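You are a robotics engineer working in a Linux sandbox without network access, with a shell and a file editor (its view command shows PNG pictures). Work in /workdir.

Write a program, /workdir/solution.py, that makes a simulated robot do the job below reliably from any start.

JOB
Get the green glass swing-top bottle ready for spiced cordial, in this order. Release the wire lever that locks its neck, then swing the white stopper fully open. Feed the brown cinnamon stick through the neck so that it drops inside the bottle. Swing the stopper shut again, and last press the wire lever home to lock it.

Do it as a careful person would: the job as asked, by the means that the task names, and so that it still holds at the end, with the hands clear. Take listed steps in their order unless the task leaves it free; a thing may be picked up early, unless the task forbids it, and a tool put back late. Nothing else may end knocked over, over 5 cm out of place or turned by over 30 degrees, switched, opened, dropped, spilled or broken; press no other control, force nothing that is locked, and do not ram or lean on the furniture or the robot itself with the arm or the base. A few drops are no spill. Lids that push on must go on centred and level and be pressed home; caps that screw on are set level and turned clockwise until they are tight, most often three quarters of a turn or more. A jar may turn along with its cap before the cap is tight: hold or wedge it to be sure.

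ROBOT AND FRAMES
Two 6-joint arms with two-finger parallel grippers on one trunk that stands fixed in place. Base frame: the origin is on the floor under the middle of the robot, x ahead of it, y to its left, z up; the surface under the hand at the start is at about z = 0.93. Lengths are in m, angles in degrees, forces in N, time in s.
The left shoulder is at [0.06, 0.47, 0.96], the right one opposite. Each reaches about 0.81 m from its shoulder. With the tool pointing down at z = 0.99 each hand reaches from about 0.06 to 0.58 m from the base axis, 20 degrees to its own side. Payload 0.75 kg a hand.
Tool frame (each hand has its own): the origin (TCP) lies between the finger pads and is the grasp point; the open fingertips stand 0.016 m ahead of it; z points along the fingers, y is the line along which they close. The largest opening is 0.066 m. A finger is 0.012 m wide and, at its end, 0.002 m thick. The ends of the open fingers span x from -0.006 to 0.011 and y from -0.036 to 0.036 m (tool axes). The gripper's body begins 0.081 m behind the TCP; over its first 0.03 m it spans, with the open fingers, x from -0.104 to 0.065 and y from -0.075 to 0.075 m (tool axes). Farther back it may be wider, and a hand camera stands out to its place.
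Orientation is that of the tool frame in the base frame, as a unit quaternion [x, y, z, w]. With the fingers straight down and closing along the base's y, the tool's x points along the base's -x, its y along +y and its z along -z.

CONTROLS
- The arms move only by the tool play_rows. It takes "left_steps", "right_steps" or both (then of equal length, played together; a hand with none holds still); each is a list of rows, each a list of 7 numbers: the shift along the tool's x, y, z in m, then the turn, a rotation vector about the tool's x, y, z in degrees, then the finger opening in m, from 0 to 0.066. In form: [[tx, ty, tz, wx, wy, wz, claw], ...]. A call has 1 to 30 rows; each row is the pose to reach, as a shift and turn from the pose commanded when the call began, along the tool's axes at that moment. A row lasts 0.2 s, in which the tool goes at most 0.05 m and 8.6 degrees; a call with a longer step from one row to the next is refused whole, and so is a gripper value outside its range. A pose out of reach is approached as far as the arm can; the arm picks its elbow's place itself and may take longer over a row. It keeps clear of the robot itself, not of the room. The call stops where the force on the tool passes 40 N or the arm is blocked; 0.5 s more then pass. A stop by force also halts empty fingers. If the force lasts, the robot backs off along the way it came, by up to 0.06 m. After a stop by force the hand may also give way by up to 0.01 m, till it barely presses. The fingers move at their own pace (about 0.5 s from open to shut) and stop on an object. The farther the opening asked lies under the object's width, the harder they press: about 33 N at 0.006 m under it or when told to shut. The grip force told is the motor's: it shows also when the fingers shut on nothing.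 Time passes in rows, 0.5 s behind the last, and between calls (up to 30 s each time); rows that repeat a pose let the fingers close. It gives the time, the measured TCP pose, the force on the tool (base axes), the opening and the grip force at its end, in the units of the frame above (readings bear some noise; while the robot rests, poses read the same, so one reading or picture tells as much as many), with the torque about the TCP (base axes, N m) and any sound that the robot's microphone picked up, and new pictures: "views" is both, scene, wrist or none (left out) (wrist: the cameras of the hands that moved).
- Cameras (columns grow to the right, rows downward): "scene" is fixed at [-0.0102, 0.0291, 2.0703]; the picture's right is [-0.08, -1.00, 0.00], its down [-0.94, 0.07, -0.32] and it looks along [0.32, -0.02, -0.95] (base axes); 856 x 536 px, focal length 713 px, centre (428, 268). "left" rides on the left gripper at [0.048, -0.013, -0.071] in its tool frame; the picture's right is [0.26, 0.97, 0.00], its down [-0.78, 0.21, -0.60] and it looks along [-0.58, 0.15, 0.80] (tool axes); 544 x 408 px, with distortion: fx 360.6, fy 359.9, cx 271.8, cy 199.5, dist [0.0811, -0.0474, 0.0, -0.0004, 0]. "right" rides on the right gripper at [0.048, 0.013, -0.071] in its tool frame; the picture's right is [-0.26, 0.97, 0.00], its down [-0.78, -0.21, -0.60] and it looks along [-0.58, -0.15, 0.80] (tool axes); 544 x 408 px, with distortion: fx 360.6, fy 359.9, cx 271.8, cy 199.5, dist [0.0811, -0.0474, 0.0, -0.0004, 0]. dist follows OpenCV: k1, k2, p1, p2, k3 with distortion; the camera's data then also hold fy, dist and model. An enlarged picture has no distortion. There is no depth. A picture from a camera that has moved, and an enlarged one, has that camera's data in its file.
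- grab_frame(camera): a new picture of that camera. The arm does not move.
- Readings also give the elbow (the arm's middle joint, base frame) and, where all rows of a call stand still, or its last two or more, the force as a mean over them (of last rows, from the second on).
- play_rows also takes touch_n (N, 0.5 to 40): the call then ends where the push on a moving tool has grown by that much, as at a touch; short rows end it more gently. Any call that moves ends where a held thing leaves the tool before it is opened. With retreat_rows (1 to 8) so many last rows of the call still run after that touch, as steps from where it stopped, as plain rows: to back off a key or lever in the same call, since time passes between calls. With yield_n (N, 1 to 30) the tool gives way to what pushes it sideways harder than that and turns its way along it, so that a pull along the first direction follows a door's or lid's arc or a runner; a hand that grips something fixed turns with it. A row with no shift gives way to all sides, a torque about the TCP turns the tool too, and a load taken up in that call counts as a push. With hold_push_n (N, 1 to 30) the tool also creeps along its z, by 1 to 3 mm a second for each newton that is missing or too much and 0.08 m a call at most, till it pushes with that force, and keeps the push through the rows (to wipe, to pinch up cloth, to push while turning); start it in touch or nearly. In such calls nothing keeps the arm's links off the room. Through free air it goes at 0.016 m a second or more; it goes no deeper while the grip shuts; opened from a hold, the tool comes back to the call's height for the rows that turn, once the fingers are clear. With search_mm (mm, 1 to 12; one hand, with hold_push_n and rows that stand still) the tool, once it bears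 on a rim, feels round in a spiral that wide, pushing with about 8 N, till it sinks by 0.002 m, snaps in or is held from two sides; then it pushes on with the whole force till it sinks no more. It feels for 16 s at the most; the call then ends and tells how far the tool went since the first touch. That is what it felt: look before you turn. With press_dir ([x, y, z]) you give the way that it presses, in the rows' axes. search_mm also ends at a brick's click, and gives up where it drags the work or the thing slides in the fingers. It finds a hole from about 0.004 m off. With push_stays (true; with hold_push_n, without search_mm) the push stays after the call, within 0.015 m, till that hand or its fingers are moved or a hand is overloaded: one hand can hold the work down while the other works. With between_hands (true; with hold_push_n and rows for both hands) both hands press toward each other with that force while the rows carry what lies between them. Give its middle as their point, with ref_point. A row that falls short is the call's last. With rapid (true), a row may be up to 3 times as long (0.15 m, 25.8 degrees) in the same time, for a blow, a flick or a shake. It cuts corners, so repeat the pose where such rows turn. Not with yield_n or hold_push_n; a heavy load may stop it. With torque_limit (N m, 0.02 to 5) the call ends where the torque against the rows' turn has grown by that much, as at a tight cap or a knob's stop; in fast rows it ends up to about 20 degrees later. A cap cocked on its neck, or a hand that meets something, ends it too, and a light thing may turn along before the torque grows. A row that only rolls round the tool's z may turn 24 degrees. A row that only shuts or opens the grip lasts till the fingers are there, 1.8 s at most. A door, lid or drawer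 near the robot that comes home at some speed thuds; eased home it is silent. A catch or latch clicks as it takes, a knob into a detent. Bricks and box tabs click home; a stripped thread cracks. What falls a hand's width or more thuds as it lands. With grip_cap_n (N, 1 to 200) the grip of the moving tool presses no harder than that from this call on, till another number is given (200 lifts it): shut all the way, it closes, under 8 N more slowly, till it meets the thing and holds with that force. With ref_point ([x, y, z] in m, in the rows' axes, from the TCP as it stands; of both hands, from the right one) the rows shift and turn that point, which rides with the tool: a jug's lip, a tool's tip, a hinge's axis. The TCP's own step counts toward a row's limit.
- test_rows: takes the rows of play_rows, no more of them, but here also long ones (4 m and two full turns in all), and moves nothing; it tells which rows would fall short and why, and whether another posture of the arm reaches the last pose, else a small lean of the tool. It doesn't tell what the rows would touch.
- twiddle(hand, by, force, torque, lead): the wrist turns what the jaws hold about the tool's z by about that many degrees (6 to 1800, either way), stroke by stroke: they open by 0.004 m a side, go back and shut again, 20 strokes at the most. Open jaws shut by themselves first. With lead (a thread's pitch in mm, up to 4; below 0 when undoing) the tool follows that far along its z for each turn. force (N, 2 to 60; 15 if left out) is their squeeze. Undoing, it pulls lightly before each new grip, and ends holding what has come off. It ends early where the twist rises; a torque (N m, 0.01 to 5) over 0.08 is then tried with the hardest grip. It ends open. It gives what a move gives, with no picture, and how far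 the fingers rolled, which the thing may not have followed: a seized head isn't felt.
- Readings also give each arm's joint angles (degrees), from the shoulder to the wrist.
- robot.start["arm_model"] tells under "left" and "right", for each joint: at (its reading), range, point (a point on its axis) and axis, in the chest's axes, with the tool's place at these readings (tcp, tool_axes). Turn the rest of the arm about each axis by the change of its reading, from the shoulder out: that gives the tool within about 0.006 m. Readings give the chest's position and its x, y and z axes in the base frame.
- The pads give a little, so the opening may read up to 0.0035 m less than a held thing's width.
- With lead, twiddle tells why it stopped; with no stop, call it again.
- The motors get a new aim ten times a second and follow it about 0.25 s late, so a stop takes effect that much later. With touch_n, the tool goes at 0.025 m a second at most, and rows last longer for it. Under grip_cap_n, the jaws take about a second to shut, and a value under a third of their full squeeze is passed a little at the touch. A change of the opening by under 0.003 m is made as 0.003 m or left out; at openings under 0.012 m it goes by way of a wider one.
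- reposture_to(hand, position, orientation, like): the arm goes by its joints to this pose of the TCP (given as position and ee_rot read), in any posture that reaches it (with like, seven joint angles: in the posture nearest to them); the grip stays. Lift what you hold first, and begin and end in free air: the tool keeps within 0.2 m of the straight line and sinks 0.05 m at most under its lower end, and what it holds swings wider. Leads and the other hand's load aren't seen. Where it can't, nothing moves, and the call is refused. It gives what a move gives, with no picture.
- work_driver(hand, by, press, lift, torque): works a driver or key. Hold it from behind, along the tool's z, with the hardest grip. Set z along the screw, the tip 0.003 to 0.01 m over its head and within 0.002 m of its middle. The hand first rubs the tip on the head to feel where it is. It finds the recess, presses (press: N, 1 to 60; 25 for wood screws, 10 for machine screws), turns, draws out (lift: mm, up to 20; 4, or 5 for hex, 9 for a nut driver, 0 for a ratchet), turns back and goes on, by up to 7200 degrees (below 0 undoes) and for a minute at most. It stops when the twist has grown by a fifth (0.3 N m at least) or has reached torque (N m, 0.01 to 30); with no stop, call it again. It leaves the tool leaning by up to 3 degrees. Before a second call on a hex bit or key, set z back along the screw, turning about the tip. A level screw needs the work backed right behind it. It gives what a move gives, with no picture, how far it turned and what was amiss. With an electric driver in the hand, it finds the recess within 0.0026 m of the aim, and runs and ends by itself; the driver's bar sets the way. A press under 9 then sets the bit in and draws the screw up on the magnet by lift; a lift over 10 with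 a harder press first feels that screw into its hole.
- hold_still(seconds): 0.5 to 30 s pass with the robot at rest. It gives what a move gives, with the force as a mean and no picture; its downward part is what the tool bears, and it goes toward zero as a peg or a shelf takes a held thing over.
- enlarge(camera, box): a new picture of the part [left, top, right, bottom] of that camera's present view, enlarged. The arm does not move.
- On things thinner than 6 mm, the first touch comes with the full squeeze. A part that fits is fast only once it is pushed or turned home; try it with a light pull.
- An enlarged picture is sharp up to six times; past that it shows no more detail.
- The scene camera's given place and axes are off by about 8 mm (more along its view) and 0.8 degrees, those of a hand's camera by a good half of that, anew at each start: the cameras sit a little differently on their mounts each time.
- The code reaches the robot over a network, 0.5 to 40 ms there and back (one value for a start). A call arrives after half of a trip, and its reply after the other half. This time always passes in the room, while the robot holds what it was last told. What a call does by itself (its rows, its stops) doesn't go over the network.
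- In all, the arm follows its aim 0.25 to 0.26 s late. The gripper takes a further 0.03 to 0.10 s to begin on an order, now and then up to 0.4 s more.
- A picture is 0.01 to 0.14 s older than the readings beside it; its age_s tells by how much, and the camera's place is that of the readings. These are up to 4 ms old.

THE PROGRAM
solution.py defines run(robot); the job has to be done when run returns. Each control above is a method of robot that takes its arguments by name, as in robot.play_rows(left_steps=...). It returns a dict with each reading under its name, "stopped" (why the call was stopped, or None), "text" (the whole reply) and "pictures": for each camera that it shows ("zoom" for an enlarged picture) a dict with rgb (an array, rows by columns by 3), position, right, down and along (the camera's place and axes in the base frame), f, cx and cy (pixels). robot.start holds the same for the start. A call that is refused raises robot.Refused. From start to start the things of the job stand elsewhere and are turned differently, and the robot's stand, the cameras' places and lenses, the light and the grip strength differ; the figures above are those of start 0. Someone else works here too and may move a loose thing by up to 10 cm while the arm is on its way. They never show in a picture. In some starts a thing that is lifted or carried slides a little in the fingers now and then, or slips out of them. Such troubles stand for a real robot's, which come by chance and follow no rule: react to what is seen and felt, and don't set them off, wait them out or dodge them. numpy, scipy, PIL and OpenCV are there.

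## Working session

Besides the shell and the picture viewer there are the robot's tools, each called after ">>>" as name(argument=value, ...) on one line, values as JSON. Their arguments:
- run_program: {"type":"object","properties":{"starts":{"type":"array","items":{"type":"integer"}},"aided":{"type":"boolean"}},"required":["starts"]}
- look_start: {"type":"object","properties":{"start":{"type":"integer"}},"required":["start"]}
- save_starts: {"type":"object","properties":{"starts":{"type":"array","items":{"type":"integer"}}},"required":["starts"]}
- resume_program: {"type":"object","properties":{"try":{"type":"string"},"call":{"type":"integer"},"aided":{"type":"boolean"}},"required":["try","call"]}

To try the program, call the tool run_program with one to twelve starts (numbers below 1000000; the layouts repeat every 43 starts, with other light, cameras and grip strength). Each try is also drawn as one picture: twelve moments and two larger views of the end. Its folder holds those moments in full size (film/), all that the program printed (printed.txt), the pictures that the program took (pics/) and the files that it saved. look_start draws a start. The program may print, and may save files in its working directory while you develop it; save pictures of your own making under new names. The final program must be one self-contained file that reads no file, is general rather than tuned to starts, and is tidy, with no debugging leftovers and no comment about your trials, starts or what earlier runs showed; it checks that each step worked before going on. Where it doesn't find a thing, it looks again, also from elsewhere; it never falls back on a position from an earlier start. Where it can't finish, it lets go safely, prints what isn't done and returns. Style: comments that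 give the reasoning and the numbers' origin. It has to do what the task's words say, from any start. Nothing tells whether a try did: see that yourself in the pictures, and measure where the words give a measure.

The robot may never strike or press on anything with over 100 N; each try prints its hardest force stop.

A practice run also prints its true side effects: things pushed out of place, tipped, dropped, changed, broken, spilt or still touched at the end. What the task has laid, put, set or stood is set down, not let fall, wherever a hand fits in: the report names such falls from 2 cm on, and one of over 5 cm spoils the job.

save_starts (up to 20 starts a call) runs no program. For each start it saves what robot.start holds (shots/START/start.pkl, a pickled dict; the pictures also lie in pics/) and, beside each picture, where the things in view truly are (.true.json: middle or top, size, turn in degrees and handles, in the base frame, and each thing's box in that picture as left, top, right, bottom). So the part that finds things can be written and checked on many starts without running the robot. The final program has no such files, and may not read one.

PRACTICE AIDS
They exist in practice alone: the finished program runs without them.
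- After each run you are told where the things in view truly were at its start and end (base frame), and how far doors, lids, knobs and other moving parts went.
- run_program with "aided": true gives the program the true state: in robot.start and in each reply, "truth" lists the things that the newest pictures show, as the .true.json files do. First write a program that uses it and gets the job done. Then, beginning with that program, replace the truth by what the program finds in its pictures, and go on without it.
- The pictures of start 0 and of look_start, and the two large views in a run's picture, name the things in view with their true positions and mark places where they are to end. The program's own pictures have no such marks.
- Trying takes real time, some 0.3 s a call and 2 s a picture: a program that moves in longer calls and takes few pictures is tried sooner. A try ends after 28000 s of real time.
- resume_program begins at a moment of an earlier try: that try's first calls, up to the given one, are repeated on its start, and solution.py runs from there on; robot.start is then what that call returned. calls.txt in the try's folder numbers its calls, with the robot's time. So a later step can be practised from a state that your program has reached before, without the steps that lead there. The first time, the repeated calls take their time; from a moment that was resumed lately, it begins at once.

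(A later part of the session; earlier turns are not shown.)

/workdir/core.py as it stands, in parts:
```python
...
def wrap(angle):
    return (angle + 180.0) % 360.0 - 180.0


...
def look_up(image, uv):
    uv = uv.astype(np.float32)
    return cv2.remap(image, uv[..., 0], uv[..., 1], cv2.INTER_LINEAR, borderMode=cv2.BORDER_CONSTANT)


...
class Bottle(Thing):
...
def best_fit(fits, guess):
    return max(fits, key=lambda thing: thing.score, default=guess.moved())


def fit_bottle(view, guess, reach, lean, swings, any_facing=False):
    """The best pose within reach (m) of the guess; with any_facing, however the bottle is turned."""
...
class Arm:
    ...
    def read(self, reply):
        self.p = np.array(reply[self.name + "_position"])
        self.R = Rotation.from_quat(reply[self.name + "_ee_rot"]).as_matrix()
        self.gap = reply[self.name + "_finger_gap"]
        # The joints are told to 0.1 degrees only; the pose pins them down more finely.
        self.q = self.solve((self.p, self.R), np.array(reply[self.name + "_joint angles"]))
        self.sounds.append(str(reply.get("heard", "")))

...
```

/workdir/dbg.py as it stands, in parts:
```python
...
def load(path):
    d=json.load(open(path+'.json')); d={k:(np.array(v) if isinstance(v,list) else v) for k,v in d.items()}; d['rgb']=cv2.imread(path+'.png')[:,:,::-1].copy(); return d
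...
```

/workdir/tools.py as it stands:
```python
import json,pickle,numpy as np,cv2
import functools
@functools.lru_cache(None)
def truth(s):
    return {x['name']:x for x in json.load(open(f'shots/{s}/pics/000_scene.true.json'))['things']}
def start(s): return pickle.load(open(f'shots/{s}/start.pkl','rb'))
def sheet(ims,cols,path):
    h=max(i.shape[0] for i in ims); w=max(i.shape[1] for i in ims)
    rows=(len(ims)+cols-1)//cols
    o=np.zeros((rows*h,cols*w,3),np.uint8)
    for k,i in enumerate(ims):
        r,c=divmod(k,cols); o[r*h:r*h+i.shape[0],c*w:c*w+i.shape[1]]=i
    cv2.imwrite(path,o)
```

```bash
cd /workdir; cut -c1-150 runs/029_start36/log.txt | grep -v "^#[0-9]* [a-z_]*$" | sed -n '5,200p' | awk '/base/{printf " ||%s %s %s %s %s %s %s %s %s %s\n",$2,$3,$4,$5,$6,$7,$8,$9,$10,$11;next}{printf "\n%s",$0}' | grep -v '^$' | sed 's/  */ /g' | cut -c1-200 | head -90
```

```text
#10 stroke right 84.258 [0.44 0.08 1.136] -61.804
#10 take_hold right 84.258
#12 v4 d [-1 1 0] [ 541 -60 1145] tilt [-0.6 -0.5] psi 22 L1 S-0 =0.57 | L-0 S-0 [ 540 -48 1032] y23 t0
#14 v5 d [1 1 0] [ 542 -59 1144] tilt [0.4 0.5] psi 22 L1 S0 =0.56 | L-0 S-0 [ 540 -48 1032] y23 t0
#16 v6 d [-5 2 2] [ 536 -57 1147] tilt [-1.1 -1.7] psi 21 L-0 S-0 =0.42 | L-0 S-0 [ 540 -48 1032] y23 t0
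#18 v7 d [1 1 1] [ 538 -55 1146] tilt [0.5 0.4] psi 22 L0 S-1 =0.40 | L-0 S-0 [ 540 -48 1032] y23 t0
#20 v8 d [0 0 0] [ 538 -55 1146] tilt [0.5 0.5] psi 25 L-0 S-0 =0.33 | L-0 S-0 [ 540 -48 1032] y23 t0
#21 carry right 84.258 [0.44 0.08 1.136] -61.804
#23 v9 d [-9 4 0] [ 540 -55 1145] tilt [1.1 0.2] psi 23 L0 S1 =0.35 | L-0 S-0 [ 542 -47 1033] y22 t1 ||base [-2. 2.] gap 0.0522 dz -1 hand 1 
#25 v10 d [-1 -1 -2] [ 538 -65 1148] tilt [-0.2 -7.1] psi 18 L-0 S-0 =0.37 | L-0 S-0 [ 541 -43 1037] y19 t7 ||base [15. 1.] gap 0.0486 dz 2 hand 10 
#27 v11 d [ 0 -10 0] [ 536 -65 1164] tilt [-0.9 -7.9] psi 21 L2 S-0 =0.35 | L-0 S-0 [ 541 -43 1051] y19 t8 ||base [19. -1.] gap 0.0486 dz 18 hand 25 
#29 v12 d [-2 -1 -1] [ 523 -48 1164] tilt [-2.5 -8.4] psi 8 L0 S-0 =0.37 | L-0 S-0 [ 530 -25 1053] y10 t9 ||base [20. -1.] gap 0.0486 dz 18 hand 26 
#31 v13 d [-13 -5 -2] [ 505 -28 1164] tilt [-1.7 -6.1] psi -1 L-0 S1 =0.39 | L-0 S-0 [ 514 -6 1055] y1 t9 ||base [11. 3.] gap 0.0486 dz 18 hand 28 
#33 v14 d [ 3 -4 0] [ 491 -8 1166] tilt [-4.7 -7.2] psi -8 L1 S-1 =0.36 | L-0 S-0 [ 500 12 1055] y-7 t8 ||base [20. -1.] gap 0.0486 dz 20 hand 28 
#35 v15 d [-7 2 -1] [ 474 12 1162] tilt [-4.9 -5.7] psi -14 L1 S-1 =0.37 | L-0 S-0 [ 483 32 1053] y-15 t8 ||base [16. 0.] gap 0.0486 dz 16 hand 25 
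#37 v16 d [ 1 -2 0] [ 458 32 1172] tilt [-6.9 -6.2] psi -26 L1 S-1 =0.40 | L-0 S-0 [ 467 54 1064] y-23 t10 ||base [22. 0.] gap 0.0486 dz 26 hand 33 
#43 v17 d [ 1 -12 0] [ 458 35 1143] tilt [-7.9 -5.5] psi -26 L1 S-1 =0.38 | L-0 S-0 [ 469 56 1036] y-23 t10 ||base [23. -3.] gap 0.0486 dz -3 hand 5 
#45 v18 d [8 2 2] [ 479 48 1143] tilt [-1.8 -1.6] psi -25 L2 S-1 =0.42 | L-0 S-0 [ 479 63 1034] y-24 t3 ||base [ 5. -0.] gap 0.0482 dz -3 hand 3
#48 v19 d [ 0 2 -2] [ 486 56 1142] tilt [0.3 0.5] psi -29 L-0 S-0 =0.43 | L-0 S-0 [ 482 67 1032] y-24 t0
#48 stroke right 58.267 [0.44 0.08 1.136] -11.127
#48 take_hold right 58.267
#50 v20 d [-2 2 3] [ 483 58 1145] tilt [ 0.2 -0.3] psi -27 L0 S-0 =0.51 | L-0 S-0 [ 482 67 1032] y-24 t0
#52 v21 d [-1 -1 -2] [ 482 57 1143] tilt [0. 0.3] psi -29 L-0 S-0 =0.44 | L-0 S-0 [ 482 67 1032] y-24 t0
#55 v22 d [1 3 3] [ 483 60 1146] tilt [ 0.3 -0.1] psi -26 L-0 S1 =0.35 | L-0 S-0 [ 482 67 1032] y-24 t0
#60 v23 d [-1 -1 -3] [ 482 59 1143] tilt [0.1 0.3] psi -25 L-0 S1 =0.35 | L-0 S-0 [ 482 67 1032] y-24 t0
#65 v24 d [1 1 3] [ 483 59 1146] tilt [-0.2 -0.2] psi -25 L0 S1 =0.34 | L-0 S-0 [ 482 67 1032] y-24 t0
#66 carry right 58.267 [0.44 0.08 1.136] -11.127
#68 v25 d [-3 -3 0] [ 481 59 1143] tilt [-0.1 -0.6] psi -17 L0 S0 =0.36 | L-0 S-0 [ 482 68 1033] y-16 t0 ||base [0. 2.] gap 0.0508 dz -3 hand 7 
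#70 v26 d [-5 -8 0] [ 480 56 1147] tilt [-1.9 -3.2] psi -13 L-0 S-0 =0.38 | L0 S-0 [ 485 70 1038] y-11 t4 ||base [6. 1.] gap 0.0461 dz 1 hand 19 
#72 v27 d [-5 -8 -1] [ 479 53 1162] tilt [-2.4 -4.1] psi -14 L-1 S0 =0.37 | L-0 S-0 [ 485 69 1052] y-11 t5 ||base [9. 1.] gap 0.0461 dz 15 hand 33 
#74 v28 d [ 2 -12 1] [ 457 64 1168] tilt [-3. -4.1] psi -19 L-0 S-0 =0.39 | L-0 S-0 [ 462 81 1059] y-16 t6 ||base [10. 1.] gap 0.0461 dz 22 hand 39 
#76 v29 d [-6 -6 2] [ 435 75 1165] tilt [-3.1 -3.7] psi -25 L0 S-0 =0.36 | L-0 S-0 [ 438 92 1056] y-21 t5 ||base [11. 1.] gap 0.0461 dz 19 hand 34 
#79 v30 d [-6 3 1] [ 432 73 1161] tilt [-3.7 -4.2] psi -25 L0 S0 =0.37 | L-0 S-0 [ 437 91 1052] y-20 t6 ||base [12. 1.] gap 0.0461 dz 14 hand 31 
#81 v31 d [-6 -6 0] [ 436 78 1161] tilt [-3.9 -4.7] psi -25 L-0 S0 =0.36 | L-0 S-0 [ 442 98 1053] y-21 t7 ||base [13. 2.] gap 0.0461 dz 14 hand 32 
#83 v32 d [-6 -6 0] [ 443 86 1161] tilt [-3.8 -4.7] psi -25 L-0 S0 =0.36 | L-0 S-0 [ 448 106 1054] y-21 t7 ||base [13. 2.] gap 0.0461 dz 15 hand 32 
#87 v33 d [ 13 5 -20] [ 471 108 1143] tilt [-0.7 0.2] psi -26 L2 S-2 =0.36 | L22 S-0 [ 467 118 1033] y-24 t0
#87 stroke right 59.019 [0.44 0.08 1.136] -13.397
#87 take_hold right 59.019
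#89 v34 d [-2 1 2] [ 469 109 1145] tilt [0.9 0. ] psi -28 L-1 S0 =0.41 | L22 S-0 [ 467 118 1032] y-24 t0
#92 v35 d [-2 -1 -3] [ 466 108 1143] tilt [-0.1 0. ] psi -24 L0 S0 =0.37 | L22 S-0 [ 467 118 1032] y-24 t0
#95 v36 d [0 3 3] [ 467 111 1145] tilt [-0.6 -0.3] psi -23 L1 S-0 =0.30 | L22 S-0 [ 467 118 1032] y-24 t0
#95 TROUBLE take_hold the bottle was not seen where it should be
#95 TROUBLE stroke the bottle was not seen where it should be
#95 TROUBLE bring the bottle was not seen where it should be
#95 TROUBLE release_lever the bottle was not seen where it should be
#101 v37 d [-4 7 32] [ 462 115 1175] tilt [-2.7 -1.9] psi -24 L2 S-1 =0.50 | L22 S-0 [ 467 118 1032] y-24 t0
#102 v38 d [ 0 1 -5] [ 462 116 1170] tilt [-3.1 -0.3] psi -24 L2 S-1 =0.51 | L22 S-0 [ 467 118 1032] y-24 t0
#107 v39 d [15 18 -8] [ 477 134 1129] tilt [ 1.3 -1.6] psi 142 L2 S0 =0.49 | L22 S-0 [ 467 118 1032] y-24 t0
#107 bring left [0.44 0.08 1.136]
#107 stroke left -84.51 [0.44 0.08 1.136] 89.019
#107 take_hold left -84.51
#109 v40 d [-1 2 0] [ 475 136 1134] tilt [-0.7 0.4] psi 133 L-1 S1 =0.50 | L22 S-0 [ 467 118 1032] y-24 t0
#111 v41 d [ 4 -4 2] [ 480 132 1135] tilt [-1.4 0.6] psi 136 L1 S2 =0.44 | L22 S-0 [ 467 118 1032] y-24 t0
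#113 v42 d [-2 2 -1] [ 479 133 1131] tilt [ 0.2 -0.2] psi 132 L-1 S1 =0.41 | L22 S-0 [ 467 118 1032] y-24 t0
#115 v43 d [ 4 -2 13] [ 483 131 1145] tilt [-1.7 1.4] psi 137 L-0 S1 =0.37 | L22 S-0 [ 467 118 1032] y-24 t0
#117 v44 d [-1 -2 1] [ 484 128 1143] tilt [ 0.5 -0.3] psi 134 L-0 S1 =0.37 | L22 S-0 [ 467 118 1032] y-24 t0
#120 v45 d [-2 1 -2] [ 482 129 1141] tilt [0.1 0.4] psi 131 L0 S1 =0.30 | L22 S-0 [ 467 118 1032] y-24 t0
#120 TROUBLE take_hold the bottle was not seen where it should be
#120 TROUBLE stroke the bottle was not seen where it should be
#120 TROUBLE bring the bottle was not seen where it should be
#120 TROUBLE release_lever the bottle was not seen where it should be
#126 v46 d [-21 -14 31] [ 462 115 1174] tilt [-0.6 -0.7] psi -24 L-1 S0 =0.50 | L22 S-0 [ 467 118 1032] y-24 t0
#127 v47 d [ 0 1 -3] [ 462 116 1171] tilt [-2. -2.] psi -24 L-0 S-0 =0.50 | L22 S-0 [ 467 118 1032] y-24 t0
#132 v48 d [14 17 -8] [ 477 133 1129] tilt [ 1.6 -1.7] psi 141 L1 S-0 =0.49 | L22 S-0 [ 467 118 1032] y-24 t0
#132 bring left [0.44 0.08 1.136]
#132 stroke left -84.786 [0.44 0.08 1.136] 89.571
#132 take_hold left -84.786
#134 v49 d [0 1 1] [ 476 135 1136] tilt [-0.2 -0. ] psi 131 L0 S-0 =0.53 | L22 S-0 [ 467 118 1032] y-24 t0
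#136 v50 d [ 2 -3 0] [ 479 132 1136] tilt [-2.3 1.1] psi 136 L-0 S2 =0.44 | L22 S-0 [ 467 118 1032] y-24 t0
#138 v51 d [0 1 1] [ 480 132 1132] tilt [ 0.6 -0.2] psi 135 L-1 S1 =0.40 | L22 S-0 [ 467 118 1032] y-24 t0
#140 v52 d [ 3 0 12] [ 483 132 1145] tilt [-2. 1.5] psi 140 L0 S1 =0.36 | L22 S-0 [ 467 118 1032] y-24 t0
#142 v53 d [-1 -2 0] [ 484 128 1143] tilt [ 0.4 -0.4] psi 138 L-1 S1 =0.35 | L22 S-0 [ 467 118 1032] y-24 t0
#148 v54 d [-2 2 -4] [ 482 130 1139] tilt [0.1 0.5] psi 134 L0 S1 =0.30 | L22 S-0 [ 467 118 1032] y-24 t0
#148 TROUBLE take_hold the bottle was not seen where it should be
#148 TROUBLE stroke the bottle was not seen where it should be
#148 TROUBLE bring the bottle was not seen where it should be
#148 TROUBLE release_lever the bottle was not seen where it should be
#154 v55 d [-21 -11 12] [ 462 118 1155] tilt [-5.4 1.1] psi -23 L1 S-1 =0.54 | L22 S-0 [ 467 118 1032] y-24 t0
#155 v56 d [ 0 -1 9] [ 462 117 1164] tilt [-3.6 -0.1] psi -24 L1 S-1 =0.51 | L22 S-0 [ 467 118 1032] y-24 t0
#161 v57 d [13 18 -8] [ 476 134 1128] tilt [ 2.2 -2.2] psi 143 L2 S-1 =0.50 | L22 S-0 [ 467 118 1032] y-24 t0
#161 bring left [0.44 0.08 1.136]
#161 stroke left -84.454 [0.44 0.08 1.136] 88.908
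#161 take_hold left -84.454
#163 v58 d [1 0 1] [ 475 135 1138] tilt [-1.6 1.1] psi 132 L-0 S0 =0.51 | L22 S-0 [ 467 118 1032] y-24 t0
#165 v59 d [ 1 -1 0] [ 478 133 1134] tilt [-0.1 -0.1] psi 136 L-0 S1 =0.44 | L22 S-0 [ 467 118 1032] y-24 t0
#167 v60 d [-2 1 -2] [ 476 134 1132] tilt [-1.6 0.4] psi 138 L-0 S2 =0.41 | L22 S-0 [ 467 118 1032] y-24 t0
#169 v61 d [ 6 -2 14] [ 483 132 1144] tilt [-1.4 1.3] psi 140 L0 S1 =0.38 | L22 S-0 [ 467 118 1032] y-24 t0
#171 v62 d [-1 -1 0] [ 484 130 1142] tilt [ 0.5 -0.2] psi 134 L-0 S1 =0.37 | L22 S-0 [ 467 118 1032] y-24 t0
#175 v63 d [-1 0 -2] [ 482 130 1140] tilt [0.1 0.2] psi 132 L1 S1 =0.30 | L22 S-0 [ 467 118 1032] y-24 t0
#175 TROUBLE take_hold the bottle was not seen where it should be
```

```bash
cd /workdir && sed -n '/^#7[5-9] /p' runs/029_start36/moves.txt | cut -c1-150; echo; cut -c1-150 runs/029_start14/log.txt | grep -v "^#[0-9]* [a-z_]*$" | grep -v base | sed 's/  */ /g' | awk -F'[# ]' '$2>=8 && $2<=135' | grep -v "take_hold" | awk 'NR<=3 || /TROUBLE|stroke|bring|come_near/ || p {print; p=0} /TROUBLE/{p=0} {if (/TROUBLE/ && !seen[prev]++) print "   prev: " prev; prev=$0}'; python - <<'E'
import glob,re
# landing heights by sight and by truth
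for d in sorted(glob.glob('/workdir/runs/029_start*')):
    L=open(d+'/log.txt').read().split('\n');o=[];last=None;n=0;mx=0;lo=1
    for i,l in enumerate(L):
        if ' base ' in l:
            m=re.search(r'base \[\s*(\S+)\s+(\S+?)\] gap (\S+) dz (\S+)',l);t=re.search(r'\[\s*\d+\s+-?\d+ (\d+)\] y\S+ t(\d+)',L[i-1]);sc=float(re.search(r'=(\S+)',L[i-1])[1])
            last=(m[4],int(t[1])-1032,t[2]);n+=1;mx=max(mx,int(t[2]));lo=min(lo,sc)
        elif last and ' v' in l and ' base ' not in L[i+1]: o.append(f'{last[0]}/{last[1]} t{last[2]}(max{mx},n{n},{lo})');last=None;n=0;mx=0;lo=1
    print(d[-7:],'; '.join(o))
E
```

```text
#75 r p=[0.4373 0.0766 1.1138] e=[ 0.  -0.5 -0.9] gap=0.0461 q=[ 59.  25.  -0.  83.  34. -21. -31.] sag=[-0.1  2.8 -0.   0.6  0.1  0.8  0. ] {'step': 
#77 r p=[0.4358 0.076  1.1115] e=[-1.5 -1.1  6.8] gap=0.0461 q=[ 59.  25.   0.  84.  31. -23. -28.] sag=[-0.1  2.8 -0.   0.6  0.1  0.8  0. ] {'step': 
#78 r p=[0.4353 0.0754 1.1104] e=[-2.  -1.7 10.7] gap=0.0461 q=[ 59.  25.   0.  84.  31. -23. -28.] sag=[-0.1  2.8 -0.   0.6  0.1  0.8  0. ] {'step': 

#11 v3 d [-51 -29 15] [ 503 26 1152] tilt [-5.7 -2.1] psi -30 L1 S-0 =0.50 | L-0 S-0 [ 541 49 1032] y-26 t0
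#11 bring left [0.48 0.06 1.136]
#11 stroke left -36.986 [0.48 0.06 1.136] -13.923
#75 TROUBLE release_lever the right arm cannot reach that far
   prev: #71 v20 d [0 0 2] [ 515 76 1136] tilt [-0.9 2.8] psi -34 L1 S-0 =0.60 | L0 S-0 [ 513 77 1033] y-32 t1
#97 TROUBLE release_lever the right arm cannot reach that far
   prev: #93 v23 d [0 0 1] [ 516 77 1135] tilt [-0.9 3.6] psi -34 L1 S-0 =0.59 | L-0 S-0 [ 513 77 1033] y-32 t1
#116 bring left [0.48 0.06 1.136]
#116 stroke left -39.058 [0.48 0.06 1.136] -8.237
_start0 9/1 t1(max2,n8,0.44); 7/1 t0(max1,n8,0.39); -8/2 t3(max3,n8,0.4); -6/2 t3(max3,n8,0.44)
start14 -3/2 t4(max4,n5,0.39); -1/2 t3(max3,n4,0.4); 5/2 t4(max4,n6,0.39)
start20 -9/2 t2(max3,n7,0.42); 9/1 t2(max2,n8,0.39)
start21 -4/4 t12(max12,n8,0.44); -4/4 t11(max11,n8,0.4); 1/2 t4(max4,n6,0.38); 9/3 t8(max8,n9,0.39); 6/2 t4(max6,n7,0.43)
start25 3/2 t3(max3,n6,0.39); 0/1 t2(max2,n6,0.39)
start28 -1/1 t2(max2,n8,0.42); 0/1 t1(max2,n8,0.39); 2/2 t3(max3,n8,0.41); 5/2 t3(max3,n9,0.41)
start30 -7/2 t2(max2,n10,0.41); -2/1 t1(max1,n7,0.37); 3/1 t2(max3,n7,0.37); 7/1 t2(max2,n10,0.43)
start33 4/2 t3(max3,n7,0.37); -1/2 t4(max4,n8,0.38)
start34 -3/2 t3(max4,n10,0.37); 4/2 t3(max3,n9,0.39)
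start35 2/2 t3(max3,n9,0.42); 2/2 t4(max4,n7,0.4); 0/2 t3(max3,n7,0.39); 1/1 t2(max2,n10,0.41)
start36 -3/2 t3(max10,n10,0.35); 15/22 t7(max7,n8,0.36); 12/2 t5(max5,n8,0.26)
_start5 23/2 t3(max3,n8,0.36); -20/3 t6(max6,n7,0.38)
```

```bash
cd /workdir && show(){ cut -c1-150 runs/$1/log.txt | grep -v "^#[0-9]* [a-z_]*$" | awk -F'[# ]' -v a=$2 -v b=$3 '$2>=a && $2<=b' | awk '/base/{printf " ||%s %s %s %s %s %s %s %s %s %s\n",$2,$3,$4,$5,$6,$7,$8,$9,$10,$11;next}{printf "\n%s",$0}' | grep -v '^$' | sed 's/  */ /g' | cut -c1-200; }; show 029_start21 18 82; for s in 5 34; do grep -B2 "TROUBLE release" runs/029_start$s/log.txt | cut -c1-140; n=$(grep -m1 "TROUBLE release" runs/029_start$s/log.txt | cut -d' ' -f1 | tr -d '#'); awk -F'[# ]' -v n=$n '$2>=n-4 && $2<=n' runs/029_start$s/moves.txt | cut -c1-150; done
```

```text
#19 v8 d [ 0 -1 0] [ 447 1 1138] tilt [ 0.8 -0.2] psi 148 L1 S1 =0.50 | L-0 S-0 [ 450 5 1032] y146 t0
#21 v9 d [1 0 1] [ 447 2 1140] tilt [0.3 0.2] psi 146 L0 S1 =0.42 | L-0 S-0 [ 450 5 1032] y146 t0
#22 carry left -6.664 [0.405 0.02 1.136] -83.501
#24 v10 d [8 7 0] [ 448 -1 1140] tilt [ 0.3 -0.6] psi 149 L0 S1 =0.44 | L-0 S-0 [ 451 4 1033] y148 t1 ||base [-1. 2.] gap 0.0525 dz 0 hand 2 
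#26 v11 d [ 5 -5 0] [ 445 -1 1147] tilt [-2.2 -0.2] psi 149 L-0 S1 =0.44 | L-0 S-0 [ 453 3 1040] y149 t2 ||base [5. 1.] gap 0.0516 dz 7 hand 9 
#28 v12 d [4 6 0] [ 443 2 1155] tilt [-3.1 0.4] psi 150 L0 S0 =0.47 | L-0 S-0 [ 453 5 1048] y149 t3 ||base [7. 0.] gap 0.0516 dz 15 hand 18 
#30 v13 d [-5 2 0] [ 431 8 1160] tilt [-3.8 1.6] psi 129 L-1 S1 =0.45 | L-0 S-0 [ 443 7 1054] y128 t6 ||base [11. 2.] gap 0.0516 dz 20 hand 23 
#32 v14 d [ 6 -2 0] [ 423 13 1158] tilt [-2.5 2.4] psi 108 L-1 S1 =0.47 | L-0 S-0 [ 434 9 1055] y108 t8 ||base [8. 1.] gap 0.0516 dz 18 hand 22 
#34 v15 d [-2 -6 0] [ 410 21 1165] tilt [-2.1 3.8] psi 87 L-0 S1 =0.45 | L-0 S-0 [ 420 12 1063] y87 t11 ||base [11. 2.] gap 0.0516 dz 25 hand 28 
#36 v16 d [ 0 6 -3] [ 403 26 1158] tilt [0.3 3.4] psi 67 L0 S2 =0.46 | L-0 S-0 [ 410 14 1058] y66 t12 ||base [ 8. -1.] gap 0.0516 dz 18 hand 23
#42 v17 d [ 0 -7 -1] [ 406 25 1136] tilt [0.3 3.4] psi 68 L-0 S1 =0.45 | L-0 S-0 [ 413 13 1036] y66 t12 ||base [ 8. -1.] gap 0.0516 dz -4 hand 1
#46 v18 d [ 20 -26 -9] [ 425 -14 1128] tilt [ 5.3 -7.2] psi 61 L0 S1 =0.51 | L-0 S-0 [ 425 -7 1033] y63 t1
#46 stroke left -3.802 [0.405 0.02 1.136] -89.435
#46 take_hold left -3.802
#48 v19 d [-7 6 13] [ 413 -1 1147] tilt [-6.4 7.5] psi 62 L1 S-0 =0.53 | L-0 S-0 [ 423 -5 1032] y63 t0
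#50 v20 d [ 0 -1 0] [ 419 -9 1139] tilt [-0.1 -0.5] psi 61 L0 S-1 =0.46 | L-0 S-0 [ 423 -5 1032] y63 t0
#52 v21 d [0 0 0] [ 419 -9 1139] tilt [0.8 0.4] psi 63 L0 S0 =0.39 | L-0 S-0 [ 423 -5 1032] y63 t0
#53 carry left -3.802 [0.405 0.02 1.136] -89.435
#55 v22 d [ -2 -10 2] [ 419 -12 1141] tilt [-0.4 -0.6] psi 62 L0 S-0 =0.40 | L-0 S-0 [ 423 -7 1034] y63 t1 ||base [0. 2.] gap 0.0513 dz 2 hand 1 
#57 v23 d [ -2 -10 2] [ 418 -11 1147] tilt [-0.7 -0.3] psi 62 L1 S-0 =0.40 | L-0 S-0 [ 423 -7 1040] y63 t1 ||base [1. 1.] gap 0.0513 dz 8 hand 7 
#59 v24 d [-2 12 2] [ 417 -8 1154] tilt [-1. 0.9] psi 62 L1 S0 =0.41 | L-0 S-0 [ 422 -7 1047] y63 t1 ||base [ 2. -2.] gap 0.0513 dz 15 hand 15
#61 v25 d [-2 -9 1] [ 412 1 1159] tilt [-1.8 1.5] psi 40 L1 S-1 =0.40 | L-0 S-0 [ 421 0 1054] y41 t5 ||base [ 5. -1.] gap 0.0513 dz 20 hand 21
#63 v26 d [ 7 9 -2] [ 409 8 1157] tilt [-1.1 1.5] psi 17 L1 S-0 =0.44 | L-0 S-0 [ 419 5 1056] y18 t7 ||base [ 2. -0.] gap 0.0516 dz 18 hand 21
#65 v27 d [-1 -8 -1] [ 404 18 1165] tilt [-1.3 2.4] psi -4 L-0 S-0 =0.44 | L-0 S-0 [ 413 12 1064] y-5 t9 ||base [5. 1.] gap 0.0516 dz 26 hand 28 
#67 v28 d [-9 -2 -1] [ 404 23 1159] tilt [0.7 1.7] psi -28 L1 S-0 =0.43 | L0 S-0 [ 410 15 1059] y-27 t10 ||base [ 3. -2.] gap 0.0516 dz 20 hand 22
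#73 v29 d [10 -2 -1] [ 406 25 1135] tilt [0.3 3.3] psi -27 L0 S-1 =0.43 | L-0 S-0 [ 412 14 1036] y-27 t11 ||base [ 7. -0.] gap 0.0516 dz -4 hand -2
#76 v30 d [ 16 -26 -6] [ 421 -12 1129] tilt [ 4.2 -7.2] psi -26 L-1 S-1 =0.49 | L-0 S-0 [ 420 -4 1033] y-25 t1
#76 stroke left -46.201 [0.405 0.02 1.136] -1.535
#76 take_hold left -46.201
#78 v31 d [0 4 8] [ 417 -1 1143] tilt [0.1 4.4] psi -25 L-0 S-0 =0.52 | L-0 S-0 [ 421 -3 1032] y-25 t0
#80 v32 d [-1 1 -1] [ 416 -5 1138] tilt [-0.4 0.1] psi -26 L1 S-1 =0.41 | L-0 S-0 [ 421 -3 1032] y-25 t0
#75 v24 d [-1  0  0] [ 414   48 1135] tilt [-0.6  0.7] psi -24 L1 S0 =0.57 |  L-0 S-0 [ 407   48 1032] y-22 t0
#82 v25 d [-1  1  1] [ 413   49 1137] tilt [-0.4  0.2] psi -24 L1 S-0 =0.57 |  L-0 S-0 [ 406   48 1033] y-21 t0
#82 TROUBLE release_lever the lever did not come up
#78 r p=[0.4414 0.0185 1.1316] e=[ 3.6 -3.8  9.6] gap=0.0646 q=[ 35.  33.   0.  66. -86. -65. -12.] sag=[-1.2  0.2  0.   0.3  0.4 -0.  -0.2] {'step': 
#79 r p=[0.4415 0.0187 1.1314] e=[ 3.7 -3.6  9.4] gap=0.0642 q=[ 35.  33.  -0.  66. -86. -65. -12.] sag=[-1.5 -0.2  0.   0.   0.8  0.1 -0.1] {'step': 
#80 r p=[0.4336 0.0298 1.1585] e=[-10.1  10.2 -16.5] gap=0.0661 q=[ 36.  34.  -0.  58. -92. -66.  -2.] sag=[-1.5 -0.2  0.   0.   0.8  0.1 -0.1] {'step
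#81 r p=[ 0.4426 -0.0013  1.125 ] e=[ -7.6  13.5 -26. ] gap=0.0661 q=[ 33.  32.   0.  67. -89. -69.  -9.] sag=[-0.7  0.6  0.   0.3  0.1  0.1 -0.2] {'s
#74 v26 d [-1 -1  0] [ 417   25 1138] tilt [-0.6  0.4] psi -30 L1 S-0 =0.58 |  L-0 S-0 [ 396   29 1033] y-26 t1
#81 v27 d [1 4 1] [ 418   29 1140] tilt [ 2.3 -2.5] psi -28 L53 S0 =0.58 |  L50 S-0 [ 397   30 1033] y-25 t1
#81 TROUBLE release_lever the lever did not come up
#77 r p=[ 0.4408 -0.0058  1.1327] e=[ 2.4 -2.4  7.7] gap=0.0652 q=[ 34.  26.  -0.  78. -82. -62. -17.] sag=[-0.8  0.2 -0.   0.2  0.1 -0.   0. ] {'step
#78 r p=[ 0.4369 -0.0004  1.1202] e=[-1.5  3.  -4.8] gap=0.0655 q=[ 34.  27.   0.  78. -82. -61. -17.] sag=[-0.5  0.5 -0.   0.3  0.1  0.2 -0.2] {'step
#79 r p=[ 0.446  -0.0013  1.1592] e=[  2.    5.3 -18.8] gap=0.0659 q=[ 34.  27.  -0.  70. -88. -62.  -6.] sag=[-0.5  0.5 -0.   0.3  0.1  0.2 -0.2] {'s
#80 r p=[ 0.4464 -0.0358  1.1407] e=[ -0.5   5.7 -13.3] gap=0.0659 q=[ 30.  24.  -0.  79. -86. -65. -12.] sag=[-0.   1.3 -0.   0.2 -0.5  0.3  0.3] {'s
```

```bash
cd /workdir && cat > t24.py <<'E'
from dbg import *
from multiprocessing import Pool
def one(f):
    v,g,e,t,n=pickle.load(open(f,'rb'))
    if not isinstance(g,Bottle) or v.size[0]!=544 or not e or len(e[0])<4 or 'apple bottle wire lever' not in t: return None
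    reach,lean,sw,anyf=e[0]
    if not (anyf or reach==0.03): return None
    fits=[fit_bottle(v,Bottle(g.origin,g.axes,(a,g.stopper)),reach,lean,(8.,1.),anyf) for a in (0,20,40,60)]
    b=best_fit(fits,g)
    return f[5:],anyf,round(t['apple bottle wire lever']['now']),round(b.lever),round(wrap(b.facing-t['apple bottle']['yaw']+90)),[round(x.score,2) for x in fits],round(n.score,2)
if __name__=='__main__':
    R=[r for r in Pool(2).map(one,sorted(glob.glob('runs/029_start*/look*.pkl'))+sorted(glob.glob('runs/026_start36/look*.pkl'))) if r]
    print(len(R))
    for r in R:
        if abs(r[2]-r[3])>5 or r[2]>3 or abs(r[4])>12: print(r)
E
python t24.py | sed 's/np.float64//g; s/np.float32//g' | cut -c1-130; python - <<'E'
import sys;sys.path.insert(0,'/workdir')
from dbg import *
S=[]
for f in glob.glob('/workdir/runs/02[569]_start*/look*.pkl'):
    v,g,e,t,n=pickle.load(open(f,'rb'))
    if isinstance(g,Bottle) and v.size[0]==544 and e and e[0][0]<0.03 and 'apple bottle' in t and t['apple bottle']['tilt']<20: S.append((round(float(n.score),2),f[14:-4]))
S.sort();print(len(S),S[:24],np.percentile([s[0] for s in S],[2,10,50]))
E
```

```text
134
('029_start36/look33.pkl', False, 22, 20, -2, [(0.46), (0.46), (0.46), (0.37)], (0.36))
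('029_start36/look34.pkl', False, 22, 22, -4, [(0.53), (0.53), (0.53), (0.41)], (0.41))
('029_start36/look39.pkl', True, 22, 24, 2, [(0.56), (0.56), (0.56), (0.52)], (0.49))
('029_start36/look43.pkl', False, 22, 21, 155, [(0.37), (0.38), (0.35), (0.35)], (0.37))
('029_start36/look48.pkl', True, 22, 23, 2, [(0.55), (0.55), (0.55), (0.52)], (0.49))
('029_start36/look52.pkl', False, 22, 1, 163, [(0.36), (0.36), (0.34), (0.34)], (0.36))
('029_start36/look57.pkl', True, 22, 24, 2, [(0.55), (0.55), (0.55), (0.52)], (0.5))
('029_start36/look61.pkl', False, 22, 1, 164, [(0.37), (0.37), (0.35), (0.35)], (0.38))
('029_start36/look66.pkl', True, 22, 24, 2, [(0.55), (0.55), (0.55), (0.52)], (0.49))
('029_start36/look70.pkl', False, 22, -9, 158, [(0.33), (0.31), (0.3), (0.29)], (0.32))
('029_start36/look74.pkl', True, 22, 24, 2, [(0.55), (0.55), (0.55), (0.52)], (0.49))
('029_start36/look78.pkl', False, 22, 64, 169, [(0.33), (0.31), (0.3), (0.33)], (0.31))
('026_start36/look100.pkl', False, 47, 46, -1, [(0.3), (0.38), (0.38), (0.38)], (0.36))
('026_start36/look103.pkl', True, 47, 56, 1, [(0.48), (0.52), (0.57), (0.57)], (0.45))
('026_start36/look107.pkl', False, 47, -14, 161, [(0.32), (0.28), (0.27), (0.27)], (0.27))
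('026_start36/look110.pkl', True, 47, 51, 1, [(0.53), (0.53), (0.57), (0.57)], (0.53))
('026_start36/look115.pkl', False, 47, 46, -6, [(0.38), (0.39), (0.4), (0.4)], (0.39))
('026_start36/look116.pkl', False, 47, 48, 3, [(0.4), (0.51), (0.5), (0.49)], (0.46))
('026_start36/look21.pkl', False, 60, 40, -20, [(0.28), (0.29), (0.29), (0.28)], (0.24))
('026_start36/look24.pkl', True, 60, 58, 2, [(0.49), (0.45), (0.56), (0.56)], (0.43))
('026_start36/look28.pkl', False, 60, 55, 0, [(0.42), (0.43), (0.47), (0.47)], (0.42))
('026_start36/look32.pkl', False, 60, 58, 3, [(0.35), (0.37), (0.41), (0.41)], (0.35))
('026_start36/look33.pkl', False, 60, 59, 4, [(0.41), (0.42), (0.51), (0.51)], (0.41))
('026_start36/look79.pkl', True, 34, 35, 1, [(0.48), (0.55), (0.55), (0.56)], (0.43))
('026_start36/look82.pkl', False, 34, 34, -3, [(0.52), (0.52), (0.52), (0.52)], (0.39))
('026_start36/look85.pkl', False, 34, 37, 2, [(0.42), (0.42), (0.42), (0.42)], (0.33))
('026_start36/look89.pkl', True, 34, 36, -1, [(0.5), (0.57), (0.57), (0.57)], (0.57))
('026_start36/look92.pkl', False, 34, 39, 3, [(0.41), (0.48), (0.49), (0.49)], (0.49))
('026_start36/look95.pkl', False, 47, 47, -2, [(0.36), (0.48), (0.48), (0.48)], (0.42))
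('026_start36/look96.pkl', False, 47, 48, 1, [(0.44), (0.54), (0.54), (0.54)], (0.49))
1327 [(0.26, '029_start36/look84'), (0.26, '029_start36/look85'), (0.27, '025_start37/look51'), (0.29, '029_start36/look88'), (0.3, '026_start36/look84'), (0.3, '029_start36/look36'), (0.3, '029_start36/look45'), (0.3, '029_start36/look54'), (0.3, '029_start36/look63'), (0.3, '029_start36/look80'), (0.31, '025_start36/look85'), (0.31, '025_start36/look88'), (0.31, '025_start39/look30'), (0.31, '029_start36/look79'), (0.31, '029_start36/look83'), (0.31, '029_start36/look87'), (0.32, '025_start36/look92'), (0.32, '025_start39/look33'), (0.32, '026_start36/look118'), (0.32, '026_start36/look30'), (0.32, '026_start36/look37'), (0.32, '026_start36/look98'), (0.32, '029_start36/look81'), (0.32, '029_start36/look82')] [0.33 0.39 0.47]
```

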